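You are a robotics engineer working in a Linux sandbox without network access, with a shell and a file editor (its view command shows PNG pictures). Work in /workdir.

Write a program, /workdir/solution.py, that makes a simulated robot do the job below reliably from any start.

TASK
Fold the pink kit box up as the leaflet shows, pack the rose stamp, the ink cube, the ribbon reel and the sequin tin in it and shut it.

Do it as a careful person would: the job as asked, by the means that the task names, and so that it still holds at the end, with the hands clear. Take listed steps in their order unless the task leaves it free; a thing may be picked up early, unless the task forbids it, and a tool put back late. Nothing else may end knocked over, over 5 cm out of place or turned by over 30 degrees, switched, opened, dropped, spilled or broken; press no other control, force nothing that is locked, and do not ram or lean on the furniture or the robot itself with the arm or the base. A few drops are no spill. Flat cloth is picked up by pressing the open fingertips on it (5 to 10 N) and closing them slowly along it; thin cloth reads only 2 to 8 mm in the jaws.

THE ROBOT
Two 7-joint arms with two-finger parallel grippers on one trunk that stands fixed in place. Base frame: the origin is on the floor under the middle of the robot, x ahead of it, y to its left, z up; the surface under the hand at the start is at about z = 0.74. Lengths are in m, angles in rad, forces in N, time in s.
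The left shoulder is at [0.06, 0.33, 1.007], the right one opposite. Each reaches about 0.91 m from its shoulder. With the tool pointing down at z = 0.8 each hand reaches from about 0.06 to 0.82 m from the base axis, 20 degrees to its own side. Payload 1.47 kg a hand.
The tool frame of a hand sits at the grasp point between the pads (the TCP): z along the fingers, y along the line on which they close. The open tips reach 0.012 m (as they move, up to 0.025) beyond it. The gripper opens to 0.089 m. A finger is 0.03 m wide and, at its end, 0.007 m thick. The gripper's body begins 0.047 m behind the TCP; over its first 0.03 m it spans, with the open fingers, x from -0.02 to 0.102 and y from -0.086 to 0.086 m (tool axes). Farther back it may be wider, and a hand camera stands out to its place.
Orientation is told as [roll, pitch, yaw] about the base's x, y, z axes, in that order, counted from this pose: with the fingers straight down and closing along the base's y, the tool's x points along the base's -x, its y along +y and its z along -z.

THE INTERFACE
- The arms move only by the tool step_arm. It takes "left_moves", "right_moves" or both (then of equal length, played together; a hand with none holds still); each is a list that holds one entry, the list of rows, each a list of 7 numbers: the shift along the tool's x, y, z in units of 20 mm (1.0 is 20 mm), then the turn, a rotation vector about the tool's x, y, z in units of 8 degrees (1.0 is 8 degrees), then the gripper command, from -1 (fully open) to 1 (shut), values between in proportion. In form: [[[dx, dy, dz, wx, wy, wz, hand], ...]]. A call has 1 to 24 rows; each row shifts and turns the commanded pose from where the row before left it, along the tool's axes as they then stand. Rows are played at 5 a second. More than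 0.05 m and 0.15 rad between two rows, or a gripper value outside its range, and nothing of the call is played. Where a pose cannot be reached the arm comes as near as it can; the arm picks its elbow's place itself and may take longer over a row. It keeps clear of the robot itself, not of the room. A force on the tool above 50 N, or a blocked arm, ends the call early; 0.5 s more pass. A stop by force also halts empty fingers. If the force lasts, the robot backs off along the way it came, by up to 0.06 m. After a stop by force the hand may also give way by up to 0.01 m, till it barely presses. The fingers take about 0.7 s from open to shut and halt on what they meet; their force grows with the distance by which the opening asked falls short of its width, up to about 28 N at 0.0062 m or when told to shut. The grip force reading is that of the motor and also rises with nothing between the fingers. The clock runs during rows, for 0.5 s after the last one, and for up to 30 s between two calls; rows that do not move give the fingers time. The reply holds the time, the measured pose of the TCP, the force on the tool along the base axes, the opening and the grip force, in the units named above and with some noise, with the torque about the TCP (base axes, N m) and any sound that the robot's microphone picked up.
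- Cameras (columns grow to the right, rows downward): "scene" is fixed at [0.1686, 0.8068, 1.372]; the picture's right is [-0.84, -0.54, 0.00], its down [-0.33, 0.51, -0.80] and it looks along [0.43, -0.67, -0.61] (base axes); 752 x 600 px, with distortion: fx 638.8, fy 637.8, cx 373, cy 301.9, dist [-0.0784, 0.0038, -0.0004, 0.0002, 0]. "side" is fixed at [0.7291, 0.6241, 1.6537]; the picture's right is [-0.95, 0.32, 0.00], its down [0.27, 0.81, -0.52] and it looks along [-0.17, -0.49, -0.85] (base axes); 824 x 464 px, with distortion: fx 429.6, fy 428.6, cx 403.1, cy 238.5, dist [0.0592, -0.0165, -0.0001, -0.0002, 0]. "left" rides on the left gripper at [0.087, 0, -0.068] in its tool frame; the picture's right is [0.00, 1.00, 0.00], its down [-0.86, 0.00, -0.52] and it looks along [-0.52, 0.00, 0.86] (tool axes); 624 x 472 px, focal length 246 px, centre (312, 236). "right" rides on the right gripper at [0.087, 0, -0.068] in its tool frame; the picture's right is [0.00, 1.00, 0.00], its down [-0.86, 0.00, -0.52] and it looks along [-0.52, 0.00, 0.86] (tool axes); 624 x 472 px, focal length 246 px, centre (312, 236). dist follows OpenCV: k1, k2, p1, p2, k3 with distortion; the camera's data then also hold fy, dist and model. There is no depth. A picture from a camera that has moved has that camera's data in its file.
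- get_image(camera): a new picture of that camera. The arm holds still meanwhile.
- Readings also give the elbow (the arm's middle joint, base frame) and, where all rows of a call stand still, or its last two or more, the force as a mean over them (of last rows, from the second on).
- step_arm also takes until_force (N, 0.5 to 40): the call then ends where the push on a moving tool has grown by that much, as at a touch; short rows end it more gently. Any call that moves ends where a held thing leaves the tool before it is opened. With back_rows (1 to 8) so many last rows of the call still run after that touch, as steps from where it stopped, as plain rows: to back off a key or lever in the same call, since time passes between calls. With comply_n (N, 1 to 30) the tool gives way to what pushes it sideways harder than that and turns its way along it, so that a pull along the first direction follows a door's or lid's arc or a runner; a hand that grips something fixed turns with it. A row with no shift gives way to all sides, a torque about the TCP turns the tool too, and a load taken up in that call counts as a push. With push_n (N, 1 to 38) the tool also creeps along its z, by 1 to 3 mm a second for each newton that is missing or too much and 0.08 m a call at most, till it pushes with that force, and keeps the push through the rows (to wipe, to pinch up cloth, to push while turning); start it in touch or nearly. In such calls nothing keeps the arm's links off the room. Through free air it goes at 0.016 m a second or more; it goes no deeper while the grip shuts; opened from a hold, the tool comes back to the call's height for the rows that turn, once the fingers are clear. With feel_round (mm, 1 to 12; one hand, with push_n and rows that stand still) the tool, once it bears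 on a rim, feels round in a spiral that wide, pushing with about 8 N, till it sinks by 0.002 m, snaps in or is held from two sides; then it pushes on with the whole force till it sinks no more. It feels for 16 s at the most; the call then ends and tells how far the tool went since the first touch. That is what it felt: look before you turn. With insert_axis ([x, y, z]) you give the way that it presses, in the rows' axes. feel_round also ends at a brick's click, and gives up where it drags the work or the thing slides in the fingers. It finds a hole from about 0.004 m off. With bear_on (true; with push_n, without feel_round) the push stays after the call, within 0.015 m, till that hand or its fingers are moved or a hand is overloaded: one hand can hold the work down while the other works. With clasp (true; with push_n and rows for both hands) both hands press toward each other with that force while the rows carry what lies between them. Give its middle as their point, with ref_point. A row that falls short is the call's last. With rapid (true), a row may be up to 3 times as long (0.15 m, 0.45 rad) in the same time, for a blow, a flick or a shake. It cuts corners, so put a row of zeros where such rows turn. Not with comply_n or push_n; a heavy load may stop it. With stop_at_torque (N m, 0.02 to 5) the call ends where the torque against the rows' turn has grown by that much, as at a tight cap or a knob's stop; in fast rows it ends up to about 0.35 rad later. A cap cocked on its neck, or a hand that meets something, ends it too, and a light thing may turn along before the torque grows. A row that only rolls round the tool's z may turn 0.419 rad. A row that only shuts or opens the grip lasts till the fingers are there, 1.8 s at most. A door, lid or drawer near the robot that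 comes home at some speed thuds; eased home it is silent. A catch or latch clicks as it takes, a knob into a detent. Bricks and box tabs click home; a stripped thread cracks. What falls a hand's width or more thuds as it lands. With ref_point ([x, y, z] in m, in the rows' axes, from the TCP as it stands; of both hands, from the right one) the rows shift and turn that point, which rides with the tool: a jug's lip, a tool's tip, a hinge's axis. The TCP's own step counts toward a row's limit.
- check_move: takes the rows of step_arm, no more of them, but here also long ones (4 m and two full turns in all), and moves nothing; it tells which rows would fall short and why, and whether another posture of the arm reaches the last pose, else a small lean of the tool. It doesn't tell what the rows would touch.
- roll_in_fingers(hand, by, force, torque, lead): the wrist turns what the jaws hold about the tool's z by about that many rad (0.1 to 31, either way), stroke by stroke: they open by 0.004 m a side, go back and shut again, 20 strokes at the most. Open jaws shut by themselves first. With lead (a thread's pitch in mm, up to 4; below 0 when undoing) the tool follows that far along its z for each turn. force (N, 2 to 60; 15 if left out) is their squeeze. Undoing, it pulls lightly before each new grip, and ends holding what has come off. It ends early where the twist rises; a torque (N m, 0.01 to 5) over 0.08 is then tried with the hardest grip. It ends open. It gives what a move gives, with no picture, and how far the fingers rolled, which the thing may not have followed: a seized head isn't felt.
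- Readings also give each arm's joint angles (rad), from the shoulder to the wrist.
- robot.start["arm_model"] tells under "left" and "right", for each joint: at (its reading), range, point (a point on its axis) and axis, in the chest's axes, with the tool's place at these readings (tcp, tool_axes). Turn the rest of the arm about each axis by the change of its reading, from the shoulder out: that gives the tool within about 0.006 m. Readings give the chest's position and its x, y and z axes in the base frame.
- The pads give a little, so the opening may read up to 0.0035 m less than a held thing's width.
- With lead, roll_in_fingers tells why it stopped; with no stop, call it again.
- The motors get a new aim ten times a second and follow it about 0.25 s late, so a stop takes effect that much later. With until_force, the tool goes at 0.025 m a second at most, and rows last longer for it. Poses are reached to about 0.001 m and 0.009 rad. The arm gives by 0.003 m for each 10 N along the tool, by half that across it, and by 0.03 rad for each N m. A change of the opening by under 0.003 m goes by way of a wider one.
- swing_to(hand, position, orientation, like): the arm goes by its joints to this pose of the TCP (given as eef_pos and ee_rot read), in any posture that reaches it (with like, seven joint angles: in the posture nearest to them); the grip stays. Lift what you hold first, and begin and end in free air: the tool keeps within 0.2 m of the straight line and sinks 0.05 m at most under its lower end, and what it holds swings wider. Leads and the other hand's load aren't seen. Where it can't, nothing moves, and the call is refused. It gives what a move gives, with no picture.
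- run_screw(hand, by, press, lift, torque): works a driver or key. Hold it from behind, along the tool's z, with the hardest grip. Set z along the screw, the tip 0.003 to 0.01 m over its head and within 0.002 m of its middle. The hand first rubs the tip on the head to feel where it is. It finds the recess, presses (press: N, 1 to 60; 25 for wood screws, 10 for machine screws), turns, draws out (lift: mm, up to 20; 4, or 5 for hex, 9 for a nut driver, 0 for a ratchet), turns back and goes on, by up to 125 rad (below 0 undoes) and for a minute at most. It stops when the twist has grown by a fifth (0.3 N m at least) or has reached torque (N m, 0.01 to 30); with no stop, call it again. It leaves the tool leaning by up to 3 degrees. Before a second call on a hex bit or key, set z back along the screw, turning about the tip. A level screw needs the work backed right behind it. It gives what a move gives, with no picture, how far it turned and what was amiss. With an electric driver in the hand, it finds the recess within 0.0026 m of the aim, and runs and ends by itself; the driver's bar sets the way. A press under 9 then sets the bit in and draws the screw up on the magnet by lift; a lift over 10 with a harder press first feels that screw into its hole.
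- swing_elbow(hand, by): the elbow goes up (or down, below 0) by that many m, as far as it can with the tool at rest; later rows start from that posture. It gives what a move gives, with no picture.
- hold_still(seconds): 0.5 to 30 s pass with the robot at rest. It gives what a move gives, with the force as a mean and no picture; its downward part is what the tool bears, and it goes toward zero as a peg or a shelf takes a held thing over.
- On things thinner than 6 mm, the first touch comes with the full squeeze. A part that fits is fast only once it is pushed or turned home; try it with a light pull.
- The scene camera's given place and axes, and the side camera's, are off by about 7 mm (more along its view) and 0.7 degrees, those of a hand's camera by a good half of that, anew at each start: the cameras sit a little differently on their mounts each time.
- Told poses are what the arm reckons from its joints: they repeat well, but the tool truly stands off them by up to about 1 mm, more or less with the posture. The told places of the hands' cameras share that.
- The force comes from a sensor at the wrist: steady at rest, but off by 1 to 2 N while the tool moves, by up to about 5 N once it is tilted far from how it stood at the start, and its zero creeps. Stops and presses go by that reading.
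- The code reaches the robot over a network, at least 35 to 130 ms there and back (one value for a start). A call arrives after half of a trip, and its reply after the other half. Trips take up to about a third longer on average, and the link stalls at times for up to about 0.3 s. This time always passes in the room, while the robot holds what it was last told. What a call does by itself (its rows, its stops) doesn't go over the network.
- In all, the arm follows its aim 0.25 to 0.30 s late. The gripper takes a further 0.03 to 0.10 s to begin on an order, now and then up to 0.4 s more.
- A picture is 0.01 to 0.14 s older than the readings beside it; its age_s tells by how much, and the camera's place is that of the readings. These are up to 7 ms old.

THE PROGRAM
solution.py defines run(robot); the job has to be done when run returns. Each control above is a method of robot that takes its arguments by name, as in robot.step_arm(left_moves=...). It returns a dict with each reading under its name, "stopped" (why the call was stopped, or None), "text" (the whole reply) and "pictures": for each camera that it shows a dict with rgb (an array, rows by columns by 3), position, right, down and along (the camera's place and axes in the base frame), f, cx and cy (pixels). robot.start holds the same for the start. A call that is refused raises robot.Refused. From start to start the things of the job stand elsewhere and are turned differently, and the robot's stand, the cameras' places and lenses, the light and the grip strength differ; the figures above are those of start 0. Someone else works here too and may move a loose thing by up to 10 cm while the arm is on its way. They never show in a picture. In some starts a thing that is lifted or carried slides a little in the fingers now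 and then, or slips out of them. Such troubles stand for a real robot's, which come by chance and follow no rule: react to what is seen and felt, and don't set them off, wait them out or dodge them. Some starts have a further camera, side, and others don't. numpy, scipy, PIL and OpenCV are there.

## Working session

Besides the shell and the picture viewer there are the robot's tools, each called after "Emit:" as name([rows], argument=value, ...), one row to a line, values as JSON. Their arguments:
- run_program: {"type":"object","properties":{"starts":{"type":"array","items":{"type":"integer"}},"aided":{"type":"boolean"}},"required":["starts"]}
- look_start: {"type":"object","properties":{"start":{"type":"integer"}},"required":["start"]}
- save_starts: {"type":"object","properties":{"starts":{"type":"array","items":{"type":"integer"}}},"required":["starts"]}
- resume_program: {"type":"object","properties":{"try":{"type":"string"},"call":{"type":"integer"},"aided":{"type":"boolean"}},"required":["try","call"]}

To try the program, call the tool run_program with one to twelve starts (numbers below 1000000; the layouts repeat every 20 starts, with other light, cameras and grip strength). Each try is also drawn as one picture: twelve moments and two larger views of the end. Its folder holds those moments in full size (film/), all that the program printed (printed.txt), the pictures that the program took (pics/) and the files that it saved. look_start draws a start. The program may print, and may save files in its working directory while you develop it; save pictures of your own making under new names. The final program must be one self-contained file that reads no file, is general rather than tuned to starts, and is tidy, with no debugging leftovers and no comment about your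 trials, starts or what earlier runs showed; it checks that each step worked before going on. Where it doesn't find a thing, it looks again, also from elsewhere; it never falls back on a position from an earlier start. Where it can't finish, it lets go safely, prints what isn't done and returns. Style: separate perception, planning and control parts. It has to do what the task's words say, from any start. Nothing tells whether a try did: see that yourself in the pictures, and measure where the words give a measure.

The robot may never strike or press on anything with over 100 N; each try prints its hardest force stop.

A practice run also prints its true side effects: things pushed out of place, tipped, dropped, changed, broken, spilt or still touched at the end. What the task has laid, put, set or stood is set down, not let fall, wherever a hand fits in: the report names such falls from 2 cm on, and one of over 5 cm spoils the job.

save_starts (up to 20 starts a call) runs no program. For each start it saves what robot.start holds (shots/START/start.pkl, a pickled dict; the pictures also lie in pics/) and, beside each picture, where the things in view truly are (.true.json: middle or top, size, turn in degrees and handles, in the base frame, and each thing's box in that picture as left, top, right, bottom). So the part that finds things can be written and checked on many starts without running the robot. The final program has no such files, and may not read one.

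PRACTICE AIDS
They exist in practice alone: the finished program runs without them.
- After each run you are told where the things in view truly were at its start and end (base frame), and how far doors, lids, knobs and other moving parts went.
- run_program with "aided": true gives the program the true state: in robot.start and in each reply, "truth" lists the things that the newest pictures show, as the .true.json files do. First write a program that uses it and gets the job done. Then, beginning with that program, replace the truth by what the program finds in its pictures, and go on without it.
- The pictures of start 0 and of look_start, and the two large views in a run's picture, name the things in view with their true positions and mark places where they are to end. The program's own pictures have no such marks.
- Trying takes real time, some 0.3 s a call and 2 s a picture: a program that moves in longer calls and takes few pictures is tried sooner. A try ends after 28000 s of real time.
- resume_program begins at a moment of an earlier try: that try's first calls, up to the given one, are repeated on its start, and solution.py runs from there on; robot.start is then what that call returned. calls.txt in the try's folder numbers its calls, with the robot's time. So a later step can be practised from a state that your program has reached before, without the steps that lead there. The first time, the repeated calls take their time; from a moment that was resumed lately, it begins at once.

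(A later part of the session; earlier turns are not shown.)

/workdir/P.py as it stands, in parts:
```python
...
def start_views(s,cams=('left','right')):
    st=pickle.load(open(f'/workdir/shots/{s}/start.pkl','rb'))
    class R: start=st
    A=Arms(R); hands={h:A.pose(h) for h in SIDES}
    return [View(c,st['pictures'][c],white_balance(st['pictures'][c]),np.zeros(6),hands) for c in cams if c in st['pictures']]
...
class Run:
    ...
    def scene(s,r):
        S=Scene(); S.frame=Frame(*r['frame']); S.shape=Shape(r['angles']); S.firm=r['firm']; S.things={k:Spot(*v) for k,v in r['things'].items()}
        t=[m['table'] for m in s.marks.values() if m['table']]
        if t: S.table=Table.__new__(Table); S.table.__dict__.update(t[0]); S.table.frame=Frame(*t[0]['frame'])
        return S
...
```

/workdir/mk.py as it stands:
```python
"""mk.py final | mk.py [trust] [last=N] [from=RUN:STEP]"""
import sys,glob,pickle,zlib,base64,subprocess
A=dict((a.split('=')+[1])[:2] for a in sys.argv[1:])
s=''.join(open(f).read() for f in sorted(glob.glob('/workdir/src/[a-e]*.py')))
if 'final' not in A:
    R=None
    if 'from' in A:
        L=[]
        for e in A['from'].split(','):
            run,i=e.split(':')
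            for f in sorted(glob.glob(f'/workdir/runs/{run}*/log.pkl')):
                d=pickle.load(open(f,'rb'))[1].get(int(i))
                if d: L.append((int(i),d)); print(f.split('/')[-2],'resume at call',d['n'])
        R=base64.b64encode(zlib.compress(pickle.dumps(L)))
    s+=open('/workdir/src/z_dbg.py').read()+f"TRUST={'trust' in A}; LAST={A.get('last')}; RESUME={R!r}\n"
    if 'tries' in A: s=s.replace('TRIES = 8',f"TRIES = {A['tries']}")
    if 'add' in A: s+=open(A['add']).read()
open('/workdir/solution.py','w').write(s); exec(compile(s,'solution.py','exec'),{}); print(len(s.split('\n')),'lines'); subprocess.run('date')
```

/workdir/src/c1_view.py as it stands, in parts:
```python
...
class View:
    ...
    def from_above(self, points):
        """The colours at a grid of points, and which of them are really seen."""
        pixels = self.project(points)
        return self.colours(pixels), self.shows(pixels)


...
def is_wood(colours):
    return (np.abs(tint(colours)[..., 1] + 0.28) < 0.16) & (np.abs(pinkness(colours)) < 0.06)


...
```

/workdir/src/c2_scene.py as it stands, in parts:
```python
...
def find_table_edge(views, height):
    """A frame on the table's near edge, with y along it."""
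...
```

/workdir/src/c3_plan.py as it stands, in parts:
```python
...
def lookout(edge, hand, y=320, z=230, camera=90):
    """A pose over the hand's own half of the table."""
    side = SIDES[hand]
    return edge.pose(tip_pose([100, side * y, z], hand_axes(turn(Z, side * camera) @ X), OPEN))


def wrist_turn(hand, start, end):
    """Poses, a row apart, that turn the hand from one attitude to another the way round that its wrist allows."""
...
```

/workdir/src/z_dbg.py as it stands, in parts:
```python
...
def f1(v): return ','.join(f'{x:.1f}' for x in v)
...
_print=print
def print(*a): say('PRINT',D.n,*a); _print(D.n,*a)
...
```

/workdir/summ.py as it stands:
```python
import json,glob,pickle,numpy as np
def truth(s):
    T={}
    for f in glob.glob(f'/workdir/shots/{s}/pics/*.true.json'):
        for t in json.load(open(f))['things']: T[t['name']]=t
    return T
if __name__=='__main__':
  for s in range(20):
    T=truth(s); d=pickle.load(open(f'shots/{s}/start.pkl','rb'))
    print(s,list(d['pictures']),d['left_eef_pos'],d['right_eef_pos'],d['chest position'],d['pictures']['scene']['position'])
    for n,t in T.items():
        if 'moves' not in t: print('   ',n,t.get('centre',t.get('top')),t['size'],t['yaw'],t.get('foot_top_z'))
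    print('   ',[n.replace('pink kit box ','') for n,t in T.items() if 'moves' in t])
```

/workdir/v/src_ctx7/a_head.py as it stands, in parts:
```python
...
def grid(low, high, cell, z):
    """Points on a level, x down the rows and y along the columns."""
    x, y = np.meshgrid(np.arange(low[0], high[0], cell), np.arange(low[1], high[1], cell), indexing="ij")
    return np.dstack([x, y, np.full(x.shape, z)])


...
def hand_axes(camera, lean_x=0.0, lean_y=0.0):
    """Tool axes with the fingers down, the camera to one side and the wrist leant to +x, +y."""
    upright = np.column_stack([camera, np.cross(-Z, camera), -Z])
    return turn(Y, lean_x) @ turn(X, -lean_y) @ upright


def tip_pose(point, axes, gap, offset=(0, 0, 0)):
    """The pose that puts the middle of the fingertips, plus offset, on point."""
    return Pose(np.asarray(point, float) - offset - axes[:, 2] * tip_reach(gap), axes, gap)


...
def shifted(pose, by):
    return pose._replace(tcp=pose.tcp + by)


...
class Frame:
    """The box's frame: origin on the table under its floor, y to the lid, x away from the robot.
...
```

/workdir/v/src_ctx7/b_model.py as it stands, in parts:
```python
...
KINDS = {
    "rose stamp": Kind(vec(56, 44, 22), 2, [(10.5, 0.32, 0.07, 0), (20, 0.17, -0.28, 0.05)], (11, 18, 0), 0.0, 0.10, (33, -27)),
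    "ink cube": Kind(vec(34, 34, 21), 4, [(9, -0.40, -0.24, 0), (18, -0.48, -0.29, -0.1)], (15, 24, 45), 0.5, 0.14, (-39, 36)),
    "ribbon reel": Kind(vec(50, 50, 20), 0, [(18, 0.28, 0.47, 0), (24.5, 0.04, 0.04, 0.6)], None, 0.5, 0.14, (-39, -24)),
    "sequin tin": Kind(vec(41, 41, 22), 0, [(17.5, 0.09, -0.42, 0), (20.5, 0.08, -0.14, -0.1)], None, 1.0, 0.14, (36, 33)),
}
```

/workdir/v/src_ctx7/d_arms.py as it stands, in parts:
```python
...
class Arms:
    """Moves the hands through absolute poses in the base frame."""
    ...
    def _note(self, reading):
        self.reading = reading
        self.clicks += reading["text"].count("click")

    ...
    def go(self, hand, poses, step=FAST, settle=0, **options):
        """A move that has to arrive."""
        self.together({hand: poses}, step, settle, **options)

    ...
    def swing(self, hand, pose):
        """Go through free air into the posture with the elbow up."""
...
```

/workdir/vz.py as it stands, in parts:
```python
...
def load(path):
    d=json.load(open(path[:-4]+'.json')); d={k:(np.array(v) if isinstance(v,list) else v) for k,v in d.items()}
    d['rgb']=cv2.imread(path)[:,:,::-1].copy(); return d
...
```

```bash
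cd /workdir && ls runs/057_start77 runs/057_start77/film; awk '$1>=425' runs/057_start73/elbow.txt | cut -c1-120
```

```text
runs/057_start77:
calls.txt
elbow.txt
film
film.png
log.pkl
log.txt
pics
printed.txt
solution.py

runs/057_start77/film:
00_0s.png
01_20s.png
02_78s.png
03_100s.png
04_134s.png
05_208s.png
06_279s.png
07_390s.png
08_482s.png
09_596s.png
10_824s.png
11_896s.png
426 step_arm l 470.0,60.5,884.6 yaw -122 el 135.0,254.1,1285.0 q 1.0,0.2,-0.5,2.1,0.1,0.9,1.5 r 445.6,-319.5,981.1 yaw 9
427 step_arm l 448.1,320.1,980.7 yaw -90 el 36.2,408.0,1293.0 q 0.8,-0.4,-0.7,2.3,-0.3,1.2,1.8 r 445.6,-319.5,981.1 yaw 
428 step_arm l 448.1,320.0,980.7 yaw -90 el 36.2,408.0,1293.0 q 0.8,-0.4,-0.7,2.3,-0.3,1.2,1.8 r 442.0,-309.9,976.6 yaw 
429 step_arm l 448.0,319.9,980.8 yaw -90 el 36.2,408.0,1293.0 q 0.8,-0.4,-0.7,2.3,-0.3,1.2,1.8 r 371.8,-103.6,881.5 yaw 
432 step_arm l 448.0,319.9,980.8 yaw -90 el 36.2,408.0,1293.0 q 0.8,-0.4,-0.7,2.3,-0.3,1.2,1.8 r 371.8,-103.6,881.6 yaw 
433 step_arm l 448.0,319.9,980.8 yaw -90 el 36.2,408.0,1293.0 q 0.8,-0.4,-0.7,2.3,-0.3,1.2,1.8 r 440.5,-252.4,821.5 yaw 
434 step_arm l 445.4,295.9,958.8 yaw 180 el 40.1,595.9,1139.1 q 1.3,-1.1,-1.4,2.4,-0.4,1.1,0.3 r 440.7,-252.3,821.4 yaw 
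437 step_arm l 445.5,295.9,958.8 yaw 180 el 40.1,595.9,1139.1 q 1.3,-1.1,-1.4,2.4,-0.4,1.1,0.3 r 438.1,-199.7,791.0 yaw 
438 step_arm l 447.6,219.1,829.9 yaw 179 el 92.1,624.9,1034.9 q 1.5,-1.4,-1.8,2.4,-0.5,0.8,0.1 r 438.1,-199.9,791.1 yaw 
439 step_arm l 446.7,169.2,894.0 yaw 179 el 113.0,615.9,1070.2 q 1.6,-1.3,-1.7,2.5,-0.4,0.7,0.2 r 438.1,-199.8,791.1 yaw
440 step_arm l 442.5,-26.8,814.1 yaw 179 el 259.9,383.9,1219.8 q 2.6,-0.7,-2.0,2.3,-0.4,0.3,0.8 r 438.1,-200.0,791.2 yaw
441 step_arm l 442.7,-26.6,814.3 yaw 179 el 259.9,383.9,1221.1 q 2.6,-0.7,-2.0,2.3,-0.4,0.3,0.8 r 437.5,-226.3,846.5 yaw
442 step_arm l 443.0,-26.2,816.1 yaw 179 el 260.0,386.0,1220.0 q 2.6,-0.7,-2.0,2.3,-0.4,0.3,0.8 r 438.2,-164.7,823.5 yaw
443 step_arm l 443.1,-29.3,811.3 yaw 179 el 256.1,364.9,1228.0 q 2.7,-0.6,-2.1,2.3,-0.4,0.3,0.9 r 438.4,-167.0,822.7 yaw
444 step_arm l 443.3,-30.2,804.8 yaw 179 el 251.9,345.1,1234.0 q 2.8,-0.6,-2.2,2.2,-0.4,0.4,0.9 r 438.6,-177.9,824.0 yaw
445 step_arm l 443.4,-30.4,804.3 yaw 179 el 253.2,343.9,1232.9 q 2.8,-0.6,-2.2,2.2,-0.4,0.4,0.9 r 437.3,-200.4,862.1 yaw
446 step_arm l 442.8,-31.7,797.9 yaw 179 el 255.9,323.8,1231.2 q 3.0,-0.6,-2.2,2.1,-0.6,0.6,1.1 r 437.5,-200.5,861.8 yaw
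447 step_arm l 442.7,-32.0,798.1 yaw 179 el 256.1,323.0,1231.0 q 3.0,-0.6,-2.2,2.1,-0.6,0.6,1.1 r 438.5,-163.5,825.2 yaw
448 step_arm l 442.7,-31.9,798.0 yaw 179 el 256.1,323.0,1231.0 q 3.0,-0.6,-2.2,2.1,-0.6,0.6,1.1 r 438.4,-163.7,819.0 yaw
449 step_arm l 442.6,-32.0,798.1 yaw 179 el 256.1,323.0,1231.0 q 3.0,-0.6,-2.2,2.1,-0.6,0.6,1.1 r 438.4,-163.7,818.8 yaw
450 step_arm l 442.6,-32.0,798.1 yaw 179 el 256.1,323.0,1231.0 q 3.0,-0.6,-2.2,2.1,-0.6,0.6,1.1 r 438.3,-163.6,818.8 yaw
451 step_arm l 443.5,-35.9,796.7 yaw 179 el 265.0,331.0,1223.0 q 2.9,-0.6,-2.2,2.1,-0.6,0.6,1.1 r 438.3,-163.6,818.6 yaw
452 hold_still l 443.4,-36.2,796.7 yaw 179 el 265.0,331.0,1223.0 q 2.9,-0.6,-2.2,2.1,-0.6,0.6,1.1 r 438.2,-163.7,818.6 y
453 step_arm l 443.3,-24.8,807.7 yaw 179 el 255.8,341.2,1230.0 q 2.9,-0.6,-2.1,2.1,-0.6,0.6,1.1 r 438.2,-163.7,818.6 yaw
454 step_arm l 442.5,-25.2,870.9 yaw 179 el 228.1,353.2,1252.0 q 2.7,-0.5,-1.9,2.1,-0.5,0.8,1.0 r 438.2,-163.7,818.6 yaw
455 step_arm l 442.6,-25.3,870.6 yaw 179 el 228.1,352.9,1251.0 q 2.7,-0.5,-1.9,2.1,-0.5,0.8,1.0 r 438.6,-164.2,861.7 yaw
456 step_arm l 444.5,70.3,901.2 yaw -129 el 114.1,311.0,1299.0 q 2.3,-0.0,-1.8,2.3,0.0,0.8,1.5 r 438.7,-164.1,861.6 yaw 
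457 step_arm l 449.1,320.7,980.3 yaw -90 el 37.2,245.0,1290.9 q 2.3,0.4,-2.4,2.3,0.3,1.2,1.3 r 438.7,-164.1,861.6 yaw 89
458 step_arm l 449.0,320.7,980.2 yaw -90 el 37.2,245.0,1290.9 q 2.3,0.4,-2.4,2.3,0.3,1.2,1.3 r 438.4,-277.2,810.7 yaw 89
459 hold_still l 449.0,320.7,980.2 yaw -90 el 37.2,245.0,1290.9 q 2.3,0.4,-2.4,2.3,0.3,1.2,1.3 r 438.3,-277.1,810.7 yaw 
462 step_arm l 449.0,320.6,980.2 yaw -90 el 37.2,245.0,1290.9 q 2.3,0.4,-2.4,2.3,0.3,1.2,1.3 r 446.6,-320.6,980.7 yaw 90
463 step_arm l 449.0,320.6,980.2 yaw -90 el 37.2,245.0,1290.9 q 2.3,0.4,-2.4,2.3,0.3,1.2,1.3 r 446.6,-320.6,980.6 yaw 90
```

View /workdir/runs/057_start77/film/10_824s.png

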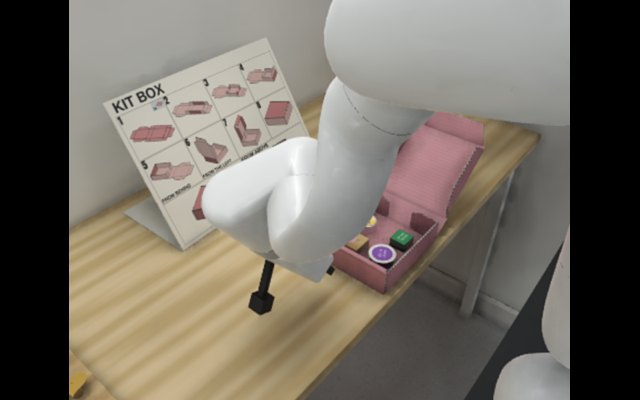

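```bash
cd /workdir && cat > v/a.py <<'E'
from P import *
ims=[cv2.resize(cv2.imread(glob.glob(f'/workdir/shots/{s}/pics/*scene.png')[0]),(376,300)) for s in range(20)]
for s,i in enumerate(ims): cv2.putText(i,str(s),(5,25),0,0.9,(0,0,255),2)
cv2.imwrite('v/a.png',np.vstack([np.hstack(ims[i:i+5]) for i in range(0,20,5)]))
st=pickle.load(open('shots/17/start.pkl','rb'))
import pprint; pprint.pprint(st['arm_model']['right'],width=200)
E
./py v/a.py
```

```text
{'at': [1.45892, -0.78103, -0.85888, 2.05896, -0.56165, 1.64288, -2.41606],
 'axis': [[0.0, 0.0, 1.0], [-0.9937, 0.1117, 0.0], [-0.0786, -0.6996, 0.7102], [-0.5892, 0.6073, 0.533], [0.7471, 0.6607, 0.0731], [-0.6626, 0.749, 0.0021], [-0.0005, 0.0023, -1.0]],
 'point': [[0.06, -0.33, 0.0], [0.06, -0.33, 0.0], [0.037, -0.535, 0.2081], [0.0792, -0.5152, 0.2322], [0.3589, -0.3231, 0.3226], [0.3589, -0.3231, 0.3226], [0.4158, -0.2726, 0.2257]],
 'range': [[-3.05433, 3.05433], [-2.02458, 2.05949], [-3.05433, 3.05433], [-0.05236, 3.15905], [-3.05433, 3.05433], [-1.65806, 3.10669], [-3.05433, 3.05433]],
 'slides': [False, False, False, False, False, False, False],
 'tcp': [0.4157, -0.2722, 0.0759],
 'tool_axes': [[-1.0, 0.0013, 0.0005], [0.0013, 1.0, 0.0023], [-0.0005, 0.0023, -1.0]]}
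```

View /workdir/v/a.png

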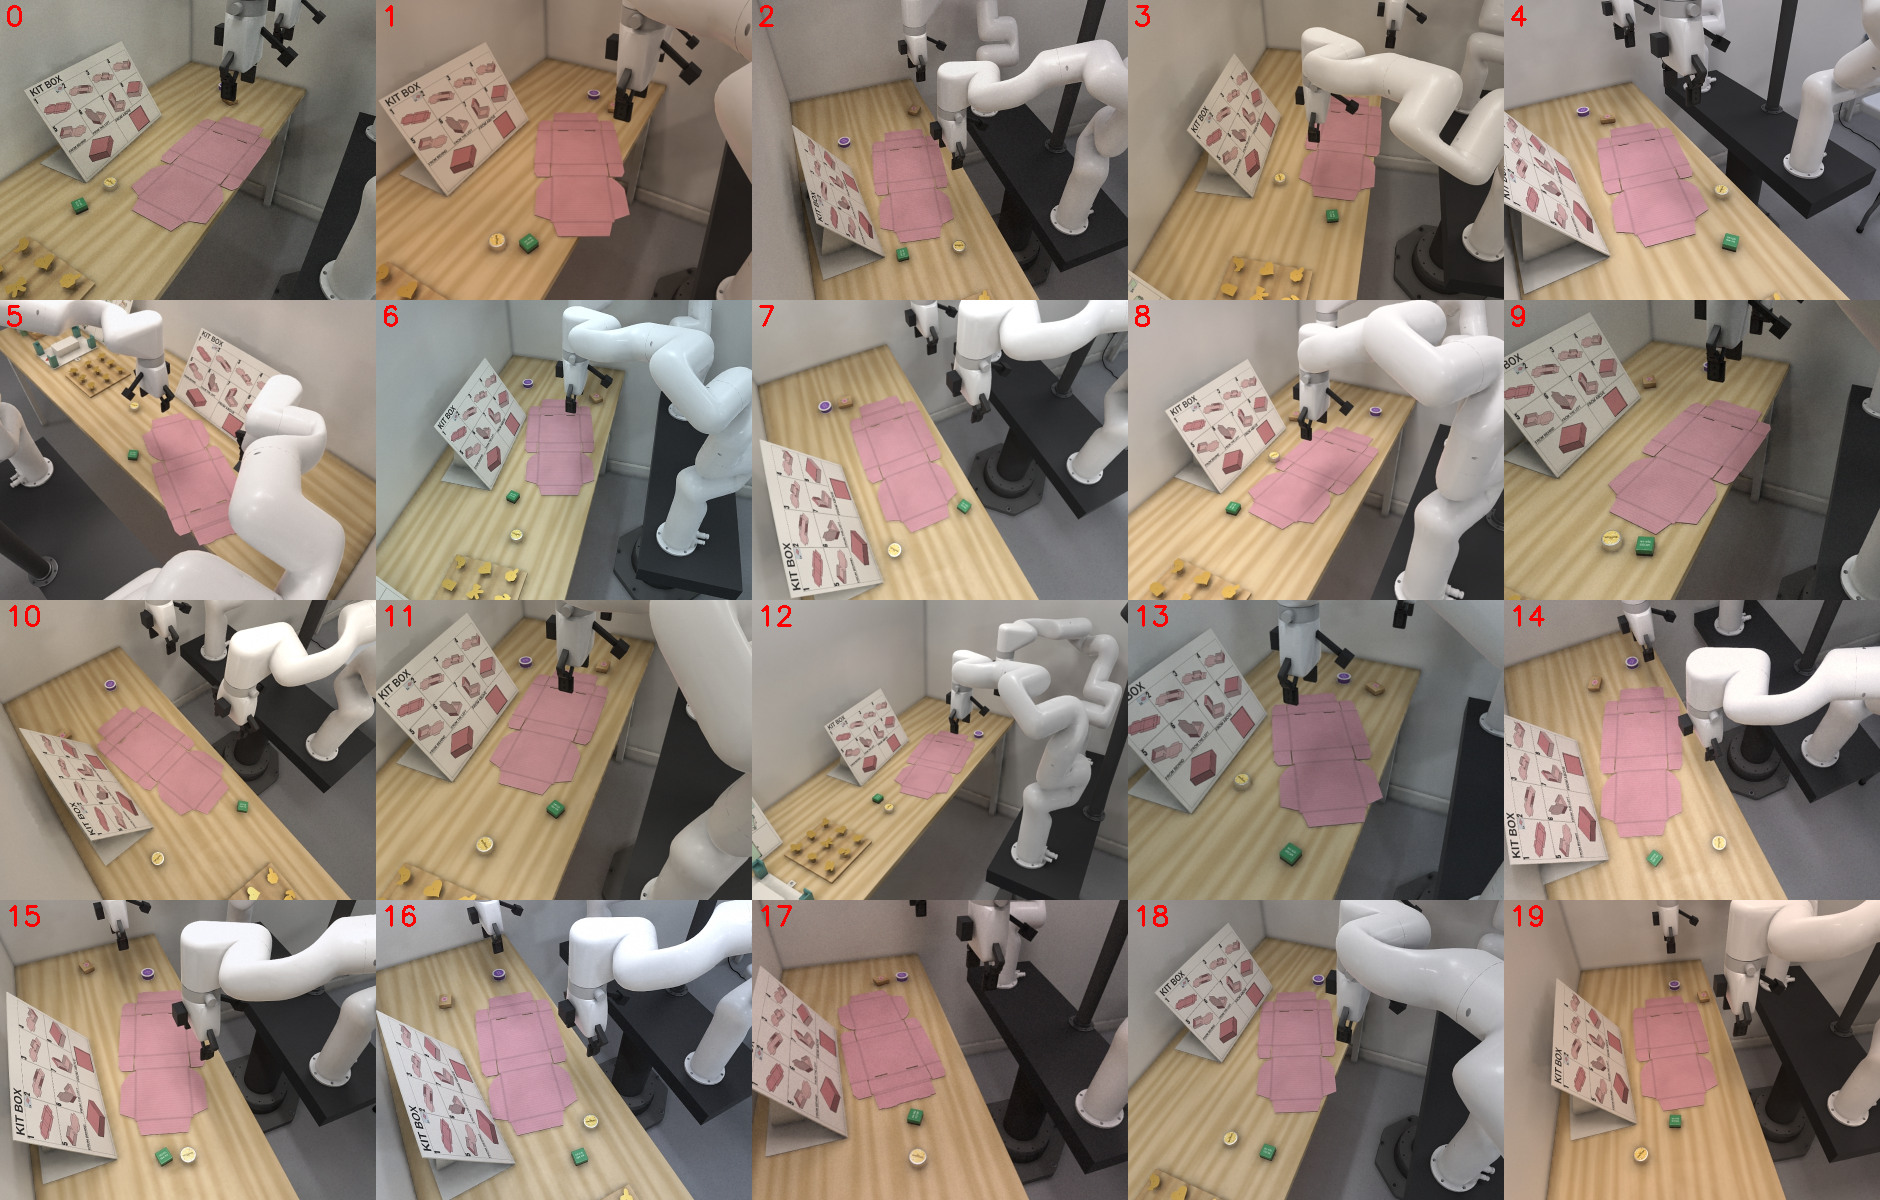

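```bash
cd /workdir && cat > v/a.py <<'E'
from P import *
for s in range(20):
    V=start_views(s,('left','right','scene','side'))
    e=find_table_edge(V,740)
    pts=grid((e.origin[0]+30,-900),(e.origin[0]+400,-300),4,740)
    wood=np.any([is_wood(c)&sh for c,sh in (v.from_above(pts) for v in V[:2])],axis=0)
    ys=pts[0,:,1][wood.mean(axis=0)>0.3]
    T=truth(s); st=pickle.load(open(f'shots/{s}/start.pkl','rb'))
    if s==0: print([k for k in T])
    print(s,'edge %.0f %.1f'%(e.origin[0],e.yaw),'wall',ys.min() if len(ys) else None,'el %.0f'%(1000*st['right_elbow'][1]),' '.join(f"{k.split()[-1]}={1000*t['centre'][0]:.0f},{1000*t['centre'][1]:.0f}"+(f",{t['yaw']:.0f}" if 'box' in k or 'leaf' in k else '') for k,t in T.items() if 'centre' in t and (k in KINDS or k=='pink kit box' or 'leaf' in k)))
E
./py v/a.py; sed -n 1,50p runs/057_start73/log.txt | cut -c1-200
```

```text
['pink kit box', 'rose stamp', 'pink kit box inside', 'ink cube', 'ribbon reel', 'sequin tin', 'pink kit box inner wall', 'pink kit box left front ear', 'pink kit box left back ear', 'pink kit box wall top', 'pink kit box left lid wing', 'pink kit box front wall', 'pink kit box back wall', 'pink kit box lid', 'pink kit box left side', 'pink kit box right front ear']
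0 edge 397 0.4 wall -556.0 el -417 box=524,54,-1 stamp=633,-256 cube=712,473 reel=706,-349 tin=699,368
1 edge 441 0.7 wall -544.0 el -387 box=602,20,28 stamp=580,-246 cube=538,414 reel=684,-296 tin=605,447
2 edge 298 -0.3 wall -696.0 el -469 box=489,-114,-11 stamp=367,-418 cube=622,267 reel=700,-311 tin=450,303
3 edge 389 -0.5 wall -644.0 el -495 box=520,-98,2 stamp=610,-370 cube=500,326 reel=579,-473 tin=689,215
4 edge 287 -0.0 wall -548.0 el -428 box=485,34,-11 stamp=511,-240 cube=436,460 reel=581,-342 tin=359,307
5 edge 299 0.4 wall -632.0 el -437 box=435,-121,-25 stamp=609,-454 cube=354,136 reel=752,-273 tin=516,325
6 edge 341 -0.0 wall -596.0 el -433 box=549,-84,15 stamp=443,-316 cube=606,311 reel=774,-345 tin=542,454
7 edge 449 -0.0 wall -596.0 el -455 box=613,-76,-2 stamp=725,-317 cube=508,270 reel=803,-329 tin=756,303
8 edge 285 -0.0 wall -656.0 el -461 box=475,-56,-7 stamp=708,-248 cube=623,300 reel=424,-424 tin=642,32
9 edge 395 -0.0 wall -544.0 el -398 box=509,27,-7 stamp=813,-184 cube=491,424 reel=661,-372 tin=560,439
10 edge 391 -0.0 wall -656.0 el -445 box=601,-88,13 stamp=845,-311 cube=471,322 reel=562,-433 tin=797,290
11 edge 297 -0.0 wall -696.0 el -496 box=512,-180,4 stamp=444,-434 cube=375,199 reel=722,-356 tin=491,354
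12 edge 448 0.2 wall -592.0 el -462 box=639,-79,10 stamp=728,-427 cube=692,365 reel=549,-310 tin=617,391
13 edge 348 -0.5 wall -588.0 el -467 box=570,-95,29 stamp=471,-373 cube=459,326 reel=593,-399 tin=659,185 leaflet=828,111,-86
14 edge 398 -0.2 wall -496.0 el -305 box=579,24,-20 stamp=666,-245 cube=687,430 reel=505,-288 tin=504,466
15 edge 349 -0.0 wall -536.0 el -333 box=497,7,-17 stamp=668,-410 cube=620,405 reel=455,-281 tin=562,425
16 edge 349 -0.0 wall -644.0 el -410 box=523,-61,-13 stamp=699,-320 cube=546,396 reel=475,-370 tin=473,327
17 edge 349 -0.0 wall -636.0 el -515 box=567,-15,-174 stamp=541,-428 cube=540,239 reel=455,-435 tin=557,350
18 edge 445 -0.0 wall -544.0 el -433 box=650,-5,23 stamp=516,-282 cube=536,461 reel=665,-284 tin=647,465
19 edge 351 -0.0 wall -592.0 el -447 box=566,-111,1 stamp=400,-274 cube=594,285 reel=510,-376 tin=699,372
STEP 0 find the box and the things call 0 t 0
FIT 23 570.8,-94.0,29.0 q0.61 err 0.8,1.0,0.0 
FIT 26 569.8,-95.3,29.0 q0.98 err -0.2,-0.3,-0.0 
SPOT 26 rose stamp 468.5,-376.5 err -2.5,-3.5 2
SPOT 26 ink cube 458.5,324.0 err -0.5,-2.0 0
SPOT 26 ribbon reel 594.0,-401.0 err 1.0,-2.0 0
SPOT 26 sequin tin 658.5,184.5 err -0.5,-0.5 0
STEP 1 bring the blank to the table's edge call 26 t 47
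 27 travel_both/travel r -172.3,-58.2,169.6 g88.5/0 F0.0,0.2,0.1 b570,-95,29 
 28 travel_both/travel l 49.9,344.1,169.8 g88.9/0 F-0.2,-0.1,0.3  
FIT 30 569.7,-95.1,29.0 q0.98 err -0.3,-0.1,-0.0 
SPOT 30 rose stamp no
SPOT 30 ink cube 460.0,325.5 err 1.0,-0.5 -0
SPOT 30 ribbon reel no
SPOT 30 sequin tin 658.5,184.5 err -0.5,-0.5 0
 31 travel_both/travel r -223.7,-196.7,53.3 g66.1/0 F0.1,0.3,0.0  
 32 travel_both/travel l 94.1,422.9,230.1 g88.9/0 F-0.4,-0.3,0.2  
SPOT 33 rose stamp 469.5,-373.5 err -1.5,-0.5 -4
 34 place_blank/move_thing r -221.6,-194.9,37.0 g66.1/0 F0.1,0.3,0.2  
 35 place_blank/move_thing r -221.4,-194.2,8.5 g66.1/0 F0.0,-0.1,0.2  
 36 move_thing/grip r -221.6,-194.9,4.4 g44.1/28 F0.2,0.3,0.0  
 37 move_thing/carry r -244.0,-230.6,24.0 g44.1/28 F0.1,0.3,-0.4  
 38 set_down/touch r -243.5,-230.6,16.6 g44.1/28 F-0.0,0.1,-0.3  
 39 set_down/touch r -243.7,-231.0,4.6 g44.1/28 F0.3,-0.1,0.0  
 40 set_down/grip r -243.7,-231.0,5.8 g52.1/0 F-0.1,0.2,0.0  
 41 move_thing/lift r -244.4,-231.1,85.0 g52.1/0 F0.3,0.1,-0.3  
SPOT 42 rose stamp 465.5,-416.0 err -2.5,-1.0 -0
 43 travel_both/travel l 50.2,344.1,169.8 g88.9/0 F-0.1,-0.2,0.1  
 44 travel_both/travel r -171.9,-58.5,170.0 g88.5/0 F-0.0,0.4,0.1  
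FIT 46 569.6,-95.2,29.0 q0.98 err -0.4,-0.2,-0.0 
SPOT 46 rose stamp no
SPOT 46 ink cube 460.0,325.5 err 1.0,-0.5 -0
SPOT 46 ribbon reel no
SPOT 46 sequin tin 658.5,184.5 err -0.5,-0.5 0
 47 travel_both/travel r 94.7,-168.6,46.9 g0.0/23 F0.1,0.4,-0.1  
 48 travel_both/travel l -94.0,320.1,45.4 g0.0/22 F-0.4,-0.3,0.1  
FIT 50 568.6,-95.5,28.8 q0.99 err -1.4,-0.5,-0.2 
 51 place_blank/shove l -93.9,320.5,5.4 g0.0/22 F-0.4,-0.1,0.1 r 94.9,-168.4,6.2 g0.0/23 F0.2,0.5,-0.1  
 52 shove/touch r 95.4,-168.5,-0.5 g0.0/23 F0.1,0.6,0.6  
 53 shove/touch l -94.2,320.0,-4.8 g0.0/23 F-0.4,-0.0,0.0  
 54 place_blank/shove l -94.1,320.0,-4.6 g0.0/23 F-0.3,-0.3,-0.1 r 94.2,-167.4,-0.3 g0.0/22 F0.3,0.3,-0.2  
 55 place_blank/shove l -41.1,395.6,-5.2 g0.8/1 F-1.4,-0.1,-0.8 r -106.0,-107.7,-0.0 g0.0/22 F0.1,0.5,0.9 b437,-83,1 
  [55] stopped in row 24 (left hand): the force on the tool passed its limit at 50 N (the readings are from after the stop); the commanded pose is now the measured one
PRINT 55 Could not bring the blank to the table's edge: stopped in row 24 (left hand): the force on the tool passed its limit at 50 N (the readings are from after the stop); the commanded pose is now 
 56 let_go/lift l -42.3,396.2,109.9 g0.0/0 F-0.2,-0.1,-0.4  
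 57 let_go/lift r -105.3,-109.0,110.5 g0.0/23 F0.1,0.4,-0.2  
 58 travel_both/travel l 94.0,422.4,229.8 g88.5/0 F-0.6,-0.4,-0.1  
 59 travel_both/travel r -214.9,-137.5,230.1 g88.9/0 F0.2,0.4,-0.2  
 60 search/look_around l 93.8,422.3,229.8 g88.5/0 F-0.4,-0.3,-0.3 r -214.8,-137.8,230.5 g88.9/0 F0.3,0.3,-0.1  
 61 search/look_around l 93.7,422.0,229.8 g88.5/0 F-0.5,-0.3,0.2 r -214.8,-137.8,229.7 g88.9/0 F0.3,0.5,-0.4  
```

```bash
cd /workdir && sed -n 1,8p runs/057_start69/calls.txt | cut -c1-250; awk '{print $1,$2,$11,$12,$13,$14,$15,$16,$17,$18}' runs/057_start69/elbow.txt | awk '$1>=150 && $1<=215' | cut -c1-120; awk '{print $1,$2,$11,$12,$13,$14,$15,$16,$17,$18}' runs/057_start68/elbow.txt | head -32
```

```text
1 0.1 s get_image
2 0.3 s get_image
3 0.5 s get_image
4 6.6 s swing_to
5 12.4 s swing_to
6 14.4 s step_arm
7 14.6 s get_image
8 14.7 s get_image
152 step_arm r 495.4,-119.7,862.0 yaw 91 el 160.0,-295.0,1285.2 q 0.2,0.2,0.2,2.1,-0.1,0.8,2.1
155 step_arm r 647.1,-155.2,770.4 yaw 91 el 290.1,-284.9,1190.1 q 0.2,0.7,0.2,1.6,-0.2,0.8,1.9
156 step_arm r 571.0,-67.3,774.5 yaw 91 el 258.9,-260.1,1217.1 q 0.3,0.6,0.2,1.8,-0.2,0.8,2.1
157 step_arm r 568.5,-133.3,771.0 yaw 91 el 250.1,-284.0,1232.1 q 0.2,0.5,0.2,1.9,-0.2,0.7,2.0
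158 step_arm r 494.7,-119.7,861.8 yaw 91 el 159.0,-296.1,1284.9 q 0.2,0.2,0.2,2.1,-0.1,0.8,2.1
161 step_arm r 495.7,-159.9,861.7 yaw -180 el 151.0,-309.0,1290.0 q 0.0,0.1,0.3,2.2,-0.1,0.8,0.4
164 step_arm r 494.5,-170.3,761.1 yaw -180 el 208.9,-315.0,1264.0 q -0.0,0.4,0.3,2.3,-0.1,0.5,0.4
165 step_arm r 493.8,-171.2,755.3 yaw -180 el 213.0,-315.1,1262.0 q -0.0,0.4,0.3,2.3,-0.1,0.5,0.4
166 step_arm r 497.4,-162.4,754.9 yaw 180 el 216.0,-310.2,1260.0 q 0.0,0.4,0.3,2.3,-0.1,0.5,0.4
167 step_arm r 497.2,-150.1,784.8 yaw 180 el 198.9,-308.0,1269.3 q 0.0,0.3,0.3,2.2,-0.1,0.6,0.4
168 step_arm r 496.6,-168.5,755.5 yaw -180 el 213.9,-313.1,1261.0 q 0.0,0.4,0.3,2.3,-0.1,0.5,0.4
169 step_arm r 496.7,-154.6,774.3 yaw 180 el 204.0,-307.9,1267.0 q 0.0,0.3,0.3,2.3,-0.1,0.5,0.4
170 step_arm r 497.3,-166.9,809.8 yaw -180 el 186.0,-358.9,1275.1 q -0.5,0.3,0.7,2.3,0.6,0.6,-0.3
171 step_arm r 496.2,-65.4,847.2 yaw -180 el 195.0,-296.2,1270.1 q 0.1,0.3,0.5,2.0,-0.2,0.8,0.7
172 step_arm r 496.9,-173.6,874.2 yaw -180 el 138.8,-338.1,1294.0 q -0.6,0.1,0.7,2.3,0.7,0.8,-0.3
173 step_arm r 496.5,-158.5,861.7 yaw -180 el 158.0,-324.0,1288.0 q -0.3,0.2,0.7,2.2,-0.1,0.8,0.5
176 step_arm r 496.5,-158.5,861.7 yaw -180 el 158.0,-324.0,1288.0 q -0.3,0.2,0.7,2.2,-0.1,0.8,0.5
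179 step_arm r 496.3,-233.7,820.1 yaw -180 el 184.2,-401.9,1268.0 q -0.8,0.4,0.7,2.3,0.8,0.8,-0.7
180 step_arm r 496.7,-192.1,802.0 yaw -180 el 201.1,-400.0,1258.9 q -0.7,0.4,0.7,2.3,0.8,0.7,-0.7
181 step_arm r 496.9,-144.0,835.0 yaw -180 el 187.0,-377.1,1272.0 q -0.6,0.3,0.8,2.3,0.9,0.7,-0.6
182 step_arm r 496.4,-111.5,831.5 yaw -180 el 197.1,-372.2,1268.0 q -0.6,0.4,0.8,2.3,0.9,0.6,-0.6
183 step_arm r 496.5,-103.4,816.1 yaw -180 el 211.9,-376.0,1259.0 q -0.5,0.4,0.8,2.3,0.9,0.6,-0.6
184 step_arm r 496.8,-99.8,802.4 yaw -180 el 222.9,-380.0,1250.8 q -0.5,0.5,0.8,2.3,0.9,0.6,-0.6
185 step_arm r 496.9,-100.3,795.2 yaw -180 el 227.9,-380.9,1247.1 q -0.5,0.5,0.8,2.3,0.9,0.5,-0.6
186 step_arm r 497.0,-101.8,793.7 yaw -180 el 222.1,-367.1,1253.9 q -0.4,0.5,0.8,2.3,0.9,0.5,-0.5
187 step_arm r 496.6,-97.6,792.1 yaw -180 el 213.0,-337.9,1261.8 q -0.3,0.4,0.6,2.3,0.7,0.5,-0.3
188 step_arm r 496.5,-91.6,790.6 yaw -180 el 203.0,-302.0,1266.0 q 0.1,0.3,0.4,2.2,0.2,0.5,0.2
189 step_arm r 496.3,-87.5,789.0 yaw -180 el 204.1,-281.1,1262.9 q 0.2,0.4,0.2,2.2,-0.0,0.6,0.5
190 step_arm r 496.8,-86.4,789.3 yaw -180 el 204.9,-271.9,1260.1 q 0.3,0.4,0.2,2.1,-0.1,0.7,0.6
191 step_arm r 496.7,-87.0,788.5 yaw -180 el 204.9,-271.9,1260.1 q 0.3,0.4,0.2,2.1,-0.1,0.6,0.6
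192 step_arm r 495.6,-88.1,782.6 yaw -180 el 212.9,-248.1,1249.1 q 0.5,0.4,0.1,2.0,-0.3,0.8,0.8
193 step_arm r 495.2,-92.2,783.4 yaw -180 el 211.1,-250.0,1251.0 q 0.5,0.4,0.1,2.0,-0.3,0.8,0.8
194 step_arm r 496.2,-89.0,782.0 yaw -180 el 213.2,-246.9,1248.0 q 0.5,0.4,0.1,2.0,-0.3,0.8,0.8
195 step_arm r 495.4,-94.7,827.3 yaw -180 el 181.0,-279.0,1274.0 q 0.3,0.3,0.2,2.1,-0.1,0.7,0.5
196 step_arm r 496.2,-94.5,819.8 yaw -180 el 185.8,-277.0,1272.1 q 0.3,0.3,0.2,2.1,-0.1,0.7,0.5
197 step_arm r 495.4,-87.8,837.5 yaw -180 el 189.0,-259.2,1266.2 q 0.5,0.3,0.1,2.0,-0.3,1.0,0.7
198 step_arm r 494.8,-89.2,781.9 yaw -180 el 212.1,-247.8,1248.9 q 0.5,0.4,0.1,2.0,-0.3,0.8,0.8
199 step_arm r 495.0,-92.8,781.6 yaw -179 el 210.9,-250.0,1251.0 q 0.5,0.4,0.1,2.0,-0.3,0.8,0.8
200 step_arm r 495.5,-88.4,782.3 yaw -180 el 212.9,-247.0,1248.9 q 0.5,0.4,0.1,2.0,-0.3,0.8,0.8
201 step_arm r 494.8,-94.4,827.3 yaw -180 el 180.9,-278.9,1274.0 q 0.3,0.3,0.2,2.1,-0.1,0.7,0.5
202 step_arm r 495.6,-93.9,818.3 yaw -180 el 185.9,-277.0,1271.2 q 0.3,0.3,0.2,2.1,-0.1,0.7,0.5
203 step_arm r 495.4,-88.6,837.5 yaw -180 el 189.0,-259.9,1265.8 q 0.5,0.3,0.1,2.0,-0.3,1.0,0.7
204 step_arm r 494.8,-88.6,837.2 yaw -180 el 189.0,-259.9,1265.8 q 0.5,0.3,0.1,2.0,-0.3,1.0,0.7
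205 step_arm r 496.0,-88.7,837.4 yaw -180 el 189.0,-259.9,1265.8 q 0.5,0.3,0.1,2.0,-0.3,1.0,0.7
206 step_arm r 496.0,-88.6,837.4 yaw -180 el 189.0,-259.9,1265.8 q 0.5,0.3,0.1,2.0,-0.3,1.0,0.7
207 step_arm r 491.7,-48.7,836.6 yaw 154 el 200.1,-252.9,1258.0 q 0.5,0.4,0.1,1.9,-0.1,1.0,1.1
208 step_arm r 469.7,160.1,830.0 yaw 90 el 207.1,-193.9,1227.1 q 0.7,0.6,0.1,1.8,0.4,0.6,2.1
211 step_arm r 469.2,161.3,761.9 yaw 90 el 229.0,-175.8,1197.0 q 0.7,0.7,0.1,1.8,0.4,0.4,2.0
212 step_arm r 467.8,161.2,758.8 yaw 90 el 230.0,-177.0,1197.1 q 0.7,0.7,0.2,1.8,0.4,0.4,2.0
213 step_arm r 469.0,161.6,758.4 yaw 90 el 231.1,-175.0,1195.0 q 0.7,0.7,0.2,1.8,0.4,0.4,2.0
214 step_arm r 466.5,161.3,758.3 yaw 90 el 229.9,-176.9,1197.1 q 0.7,0.7,0.2,1.8,0.4,0.4,2.0
215 step_arm r 466.5,161.5,758.2 yaw 90 el 228.9,-176.0,1197.0 q 0.7,0.7,0.2,1.8,0.4,0.4,2.0
4 swing_to r 387.8,-253.0,1081.7 yaw -0 el 50.1,-500.2,1251.0 q 1.3,-0.7,-0.7,2.1,-0.5,1.6,-2.4
5 swing_to r 397.3,-214.9,942.1 yaw 90 el 9.9,-344.8,1300.1 q 0.3,-0.4,0.0,2.5,0.0,1.0,1.9
6 step_arm r 396.5,-215.3,852.4 yaw 90 el 54.9,-330.0,1305.0 q 0.3,-0.2,0.0,2.6,0.0,0.7,1.9
9 step_arm r 396.6,-214.6,921.9 yaw -150 el 23.0,-364.2,1300.1 q 0.5,-0.3,-0.2,2.5,-0.1,1.0,-0.1
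12 step_arm r 397.0,-215.5,922.6 yaw -30 el 36.9,-399.0,1295.9 q 0.9,-0.4,-0.5,2.5,-0.2,1.0,-2.1
15 step_arm r 396.6,-319.8,982.4 yaw -30 el -11.0,-439.0,1275.0 q 0.8,-0.6,-0.6,2.4,-0.3,1.2,-2.3
18 step_arm r 397.5,-320.0,982.4 yaw -150 el -20.9,-369.1,1291.0 q 0.3,-0.5,-0.2,2.4,-0.1,1.2,-0.4
21 step_arm r 397.0,-319.7,982.6 yaw 90 el -24.2,-319.1,1291.8 q -0.1,-0.5,0.1,2.4,0.0,1.2,1.6
24 step_arm r 440.7,-93.8,784.7 yaw 83 el 180.9,-291.9,1276.2 q 0.1,0.3,0.4,2.3,-0.2,0.6,2.4
25 step_arm r 441.2,-94.1,766.0 yaw 83 el 194.0,-289.1,1269.8 q 0.2,0.3,0.4,2.3,-0.2,0.5,2.4
26 step_arm r 440.4,-94.5,862.6 yaw 83 el 128.0,-300.1,1295.0 q 0.1,0.1,0.4,2.3,-0.1,0.8,2.3
27 step_arm r 397.4,-230.1,921.0 yaw 90 el 5.0,-317.1,1299.0 q 0.0,-0.4,0.3,2.5,0.1,1.0,1.8
28 step_arm r 397.5,-230.0,920.9 yaw 90 el 5.0,-317.1,1299.0 q 0.0,-0.4,0.3,2.5,0.1,1.0,1.8
31 step_arm r 397.9,-320.5,980.3 yaw 90 el -23.1,-318.0,1291.9 q -0.1,-0.5,0.1,2.4,0.1,1.2,1.6
32 step_arm r 397.8,-320.4,980.3 yaw 90 el -23.9,-317.9,1292.0 q -0.1,-0.5,0.1,2.4,0.1,1.2,1.6
33 step_arm r 397.8,-320.4,980.3 yaw 90 el -23.2,-317.9,1291.9 q -0.1,-0.5,0.1,2.4,0.1,1.2,1.6
34 step_arm r 397.8,-320.5,980.2 yaw 90 el -23.2,-317.9,1291.9 q -0.1,-0.5,0.1,2.4,0.1,1.2,1.6
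36 step_arm r 397.8,-320.4,980.2 yaw 90 el -23.2,-317.9,1291.9 q -0.1,-0.5,0.1,2.4,0.1,1.2,1.6
37 step_arm r 397.8,-320.3,980.3 yaw 90 el -23.2,-317.9,1291.9 q -0.1,-0.5,0.1,2.4,0.1,1.2,1.6
38 step_arm r 397.8,-320.4,980.2 yaw 90 el -23.2,-317.9,1291.9 q -0.1,-0.5,0.1,2.4,0.1,1.2,1.6
39 step_arm r 397.8,-320.5,980.2 yaw 90 el -23.2,-317.9,1291.9 q -0.1,-0.5,0.1,2.4,0.1,1.2,1.6
40 step_arm r 397.8,-320.5,980.3 yaw 90 el -23.2,-317.9,1291.9 q -0.1,-0.5,0.1,2.4,0.1,1.2,1.6
41 step_arm r 397.7,-320.8,980.5 yaw -178 el -22.1,-355.1,1292.2 q 0.2,-0.5,-0.2,2.4,-0.1,1.2,0.1
42 step_arm r 397.6,-320.5,980.8 yaw -30 el -12.0,-429.9,1277.9 q 0.7,-0.6,-0.6,2.4,-0.3,1.2,-2.3
45 step_arm r 397.6,-320.8,980.7 yaw -150 el -22.0,-364.0,1291.1 q 0.3,-0.5,-0.2,2.4,-0.1,1.2,-0.4
48 step_arm r 397.6,-320.6,980.8 yaw -158 el -22.2,-359.8,1290.9 q 0.2,-0.5,-0.2,2.4,-0.1,1.2,-0.3
49 step_arm r 397.8,-320.4,980.4 yaw 90 el -23.0,-315.1,1292.0 q -0.1,-0.5,0.1,2.4,0.1,1.2,1.5
52 step_arm r 397.7,-320.4,980.4 yaw 90 el -23.0,-315.1,1292.0 q -0.1,-0.5,0.1,2.4,0.1,1.2,1.5
53 step_arm r 397.5,-230.2,920.8 yaw 90 el 3.9,-313.8,1298.9 q -0.0,-0.4,0.3,2.5,0.1,1.0,1.8
56 step_arm r 397.7,-320.8,980.9 yaw 90 el -23.0,-314.1,1291.9 q -0.1,-0.5,0.1,2.4,0.1,1.2,1.5
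57 step_arm r 397.7,-320.7,980.8 yaw 90 el -23.9,-314.0,1292.0 q -0.1,-0.5,0.1,2.4,0.1,1.2,1.5
58 step_arm r 397.7,-320.7,980.8 yaw 90 el -23.0,-314.1,1291.9 q -0.1,-0.5,0.1,2.4,0.1,1.2,1.5
```

```bash
cd /workdir && cp -r src v/src_ctx8
cat > x1.py <<'E'

def run(robot):
    A=Arms(robot); h='right'; edge=Frame([290,0,740],0,1)
    def show(w): r=A.reading; _print(w,'t%.0f'%r['t'],f1(1000*np.array(r[h+'_eef_pos'])),'el',f1(1000*np.array(r[h+'_elbow'])),'q',','.join('%.2f'%q for q in r[h+'_joint angles']),[l[:120] for l in r['text'].split('\n') if not l.startswith(('t:','left_','right_','chest','taken','stops so','hardest'))])
    def el(by):
        try: A._note(robot.swing_elbow(hand=h,by=by)); show(f' elbow {by}')
        except robot.Refused as e: _print(' refused',e)
    show('start'); el(0.3)
    A.swing(h,lookout(edge,h,320,230)); show('swing'); el(0.1)
    for c in (150,-150,-90,-30):
        A.go(h,wrist_turn(h,A.aim[h],lookout(edge,h,320,230,c))); show(c)
        if c<0: el(0.1)
    A.go(h,[A.aim[h]],settle=10); show('rest')
    A.go(h,[shifted(A.aim[h],-50*Z),A.aim[h]],10); show('bob')
    A.go(h,wrist_turn(h,A.aim[h],lookout(edge,h,320,230,0))); show(0)
    A.go(h,[tip_pose([400,-160,850],hand_axes(X),50)]); show('front'); el(0.1)
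    for lean in (15,30,45):
        A.go(h,[tip_pose([400,-200,850],hand_axes(X,0,-lean),50)]); show(lean); el(0.1)
    A.go(h,[shifted(A.aim[h],100*Y)],7); show('in'); el(-0.005); el(-0.005); el(0.1)
E
./py mk.py add=x1.py
```

```text
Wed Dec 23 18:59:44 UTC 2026
1707 lines
```

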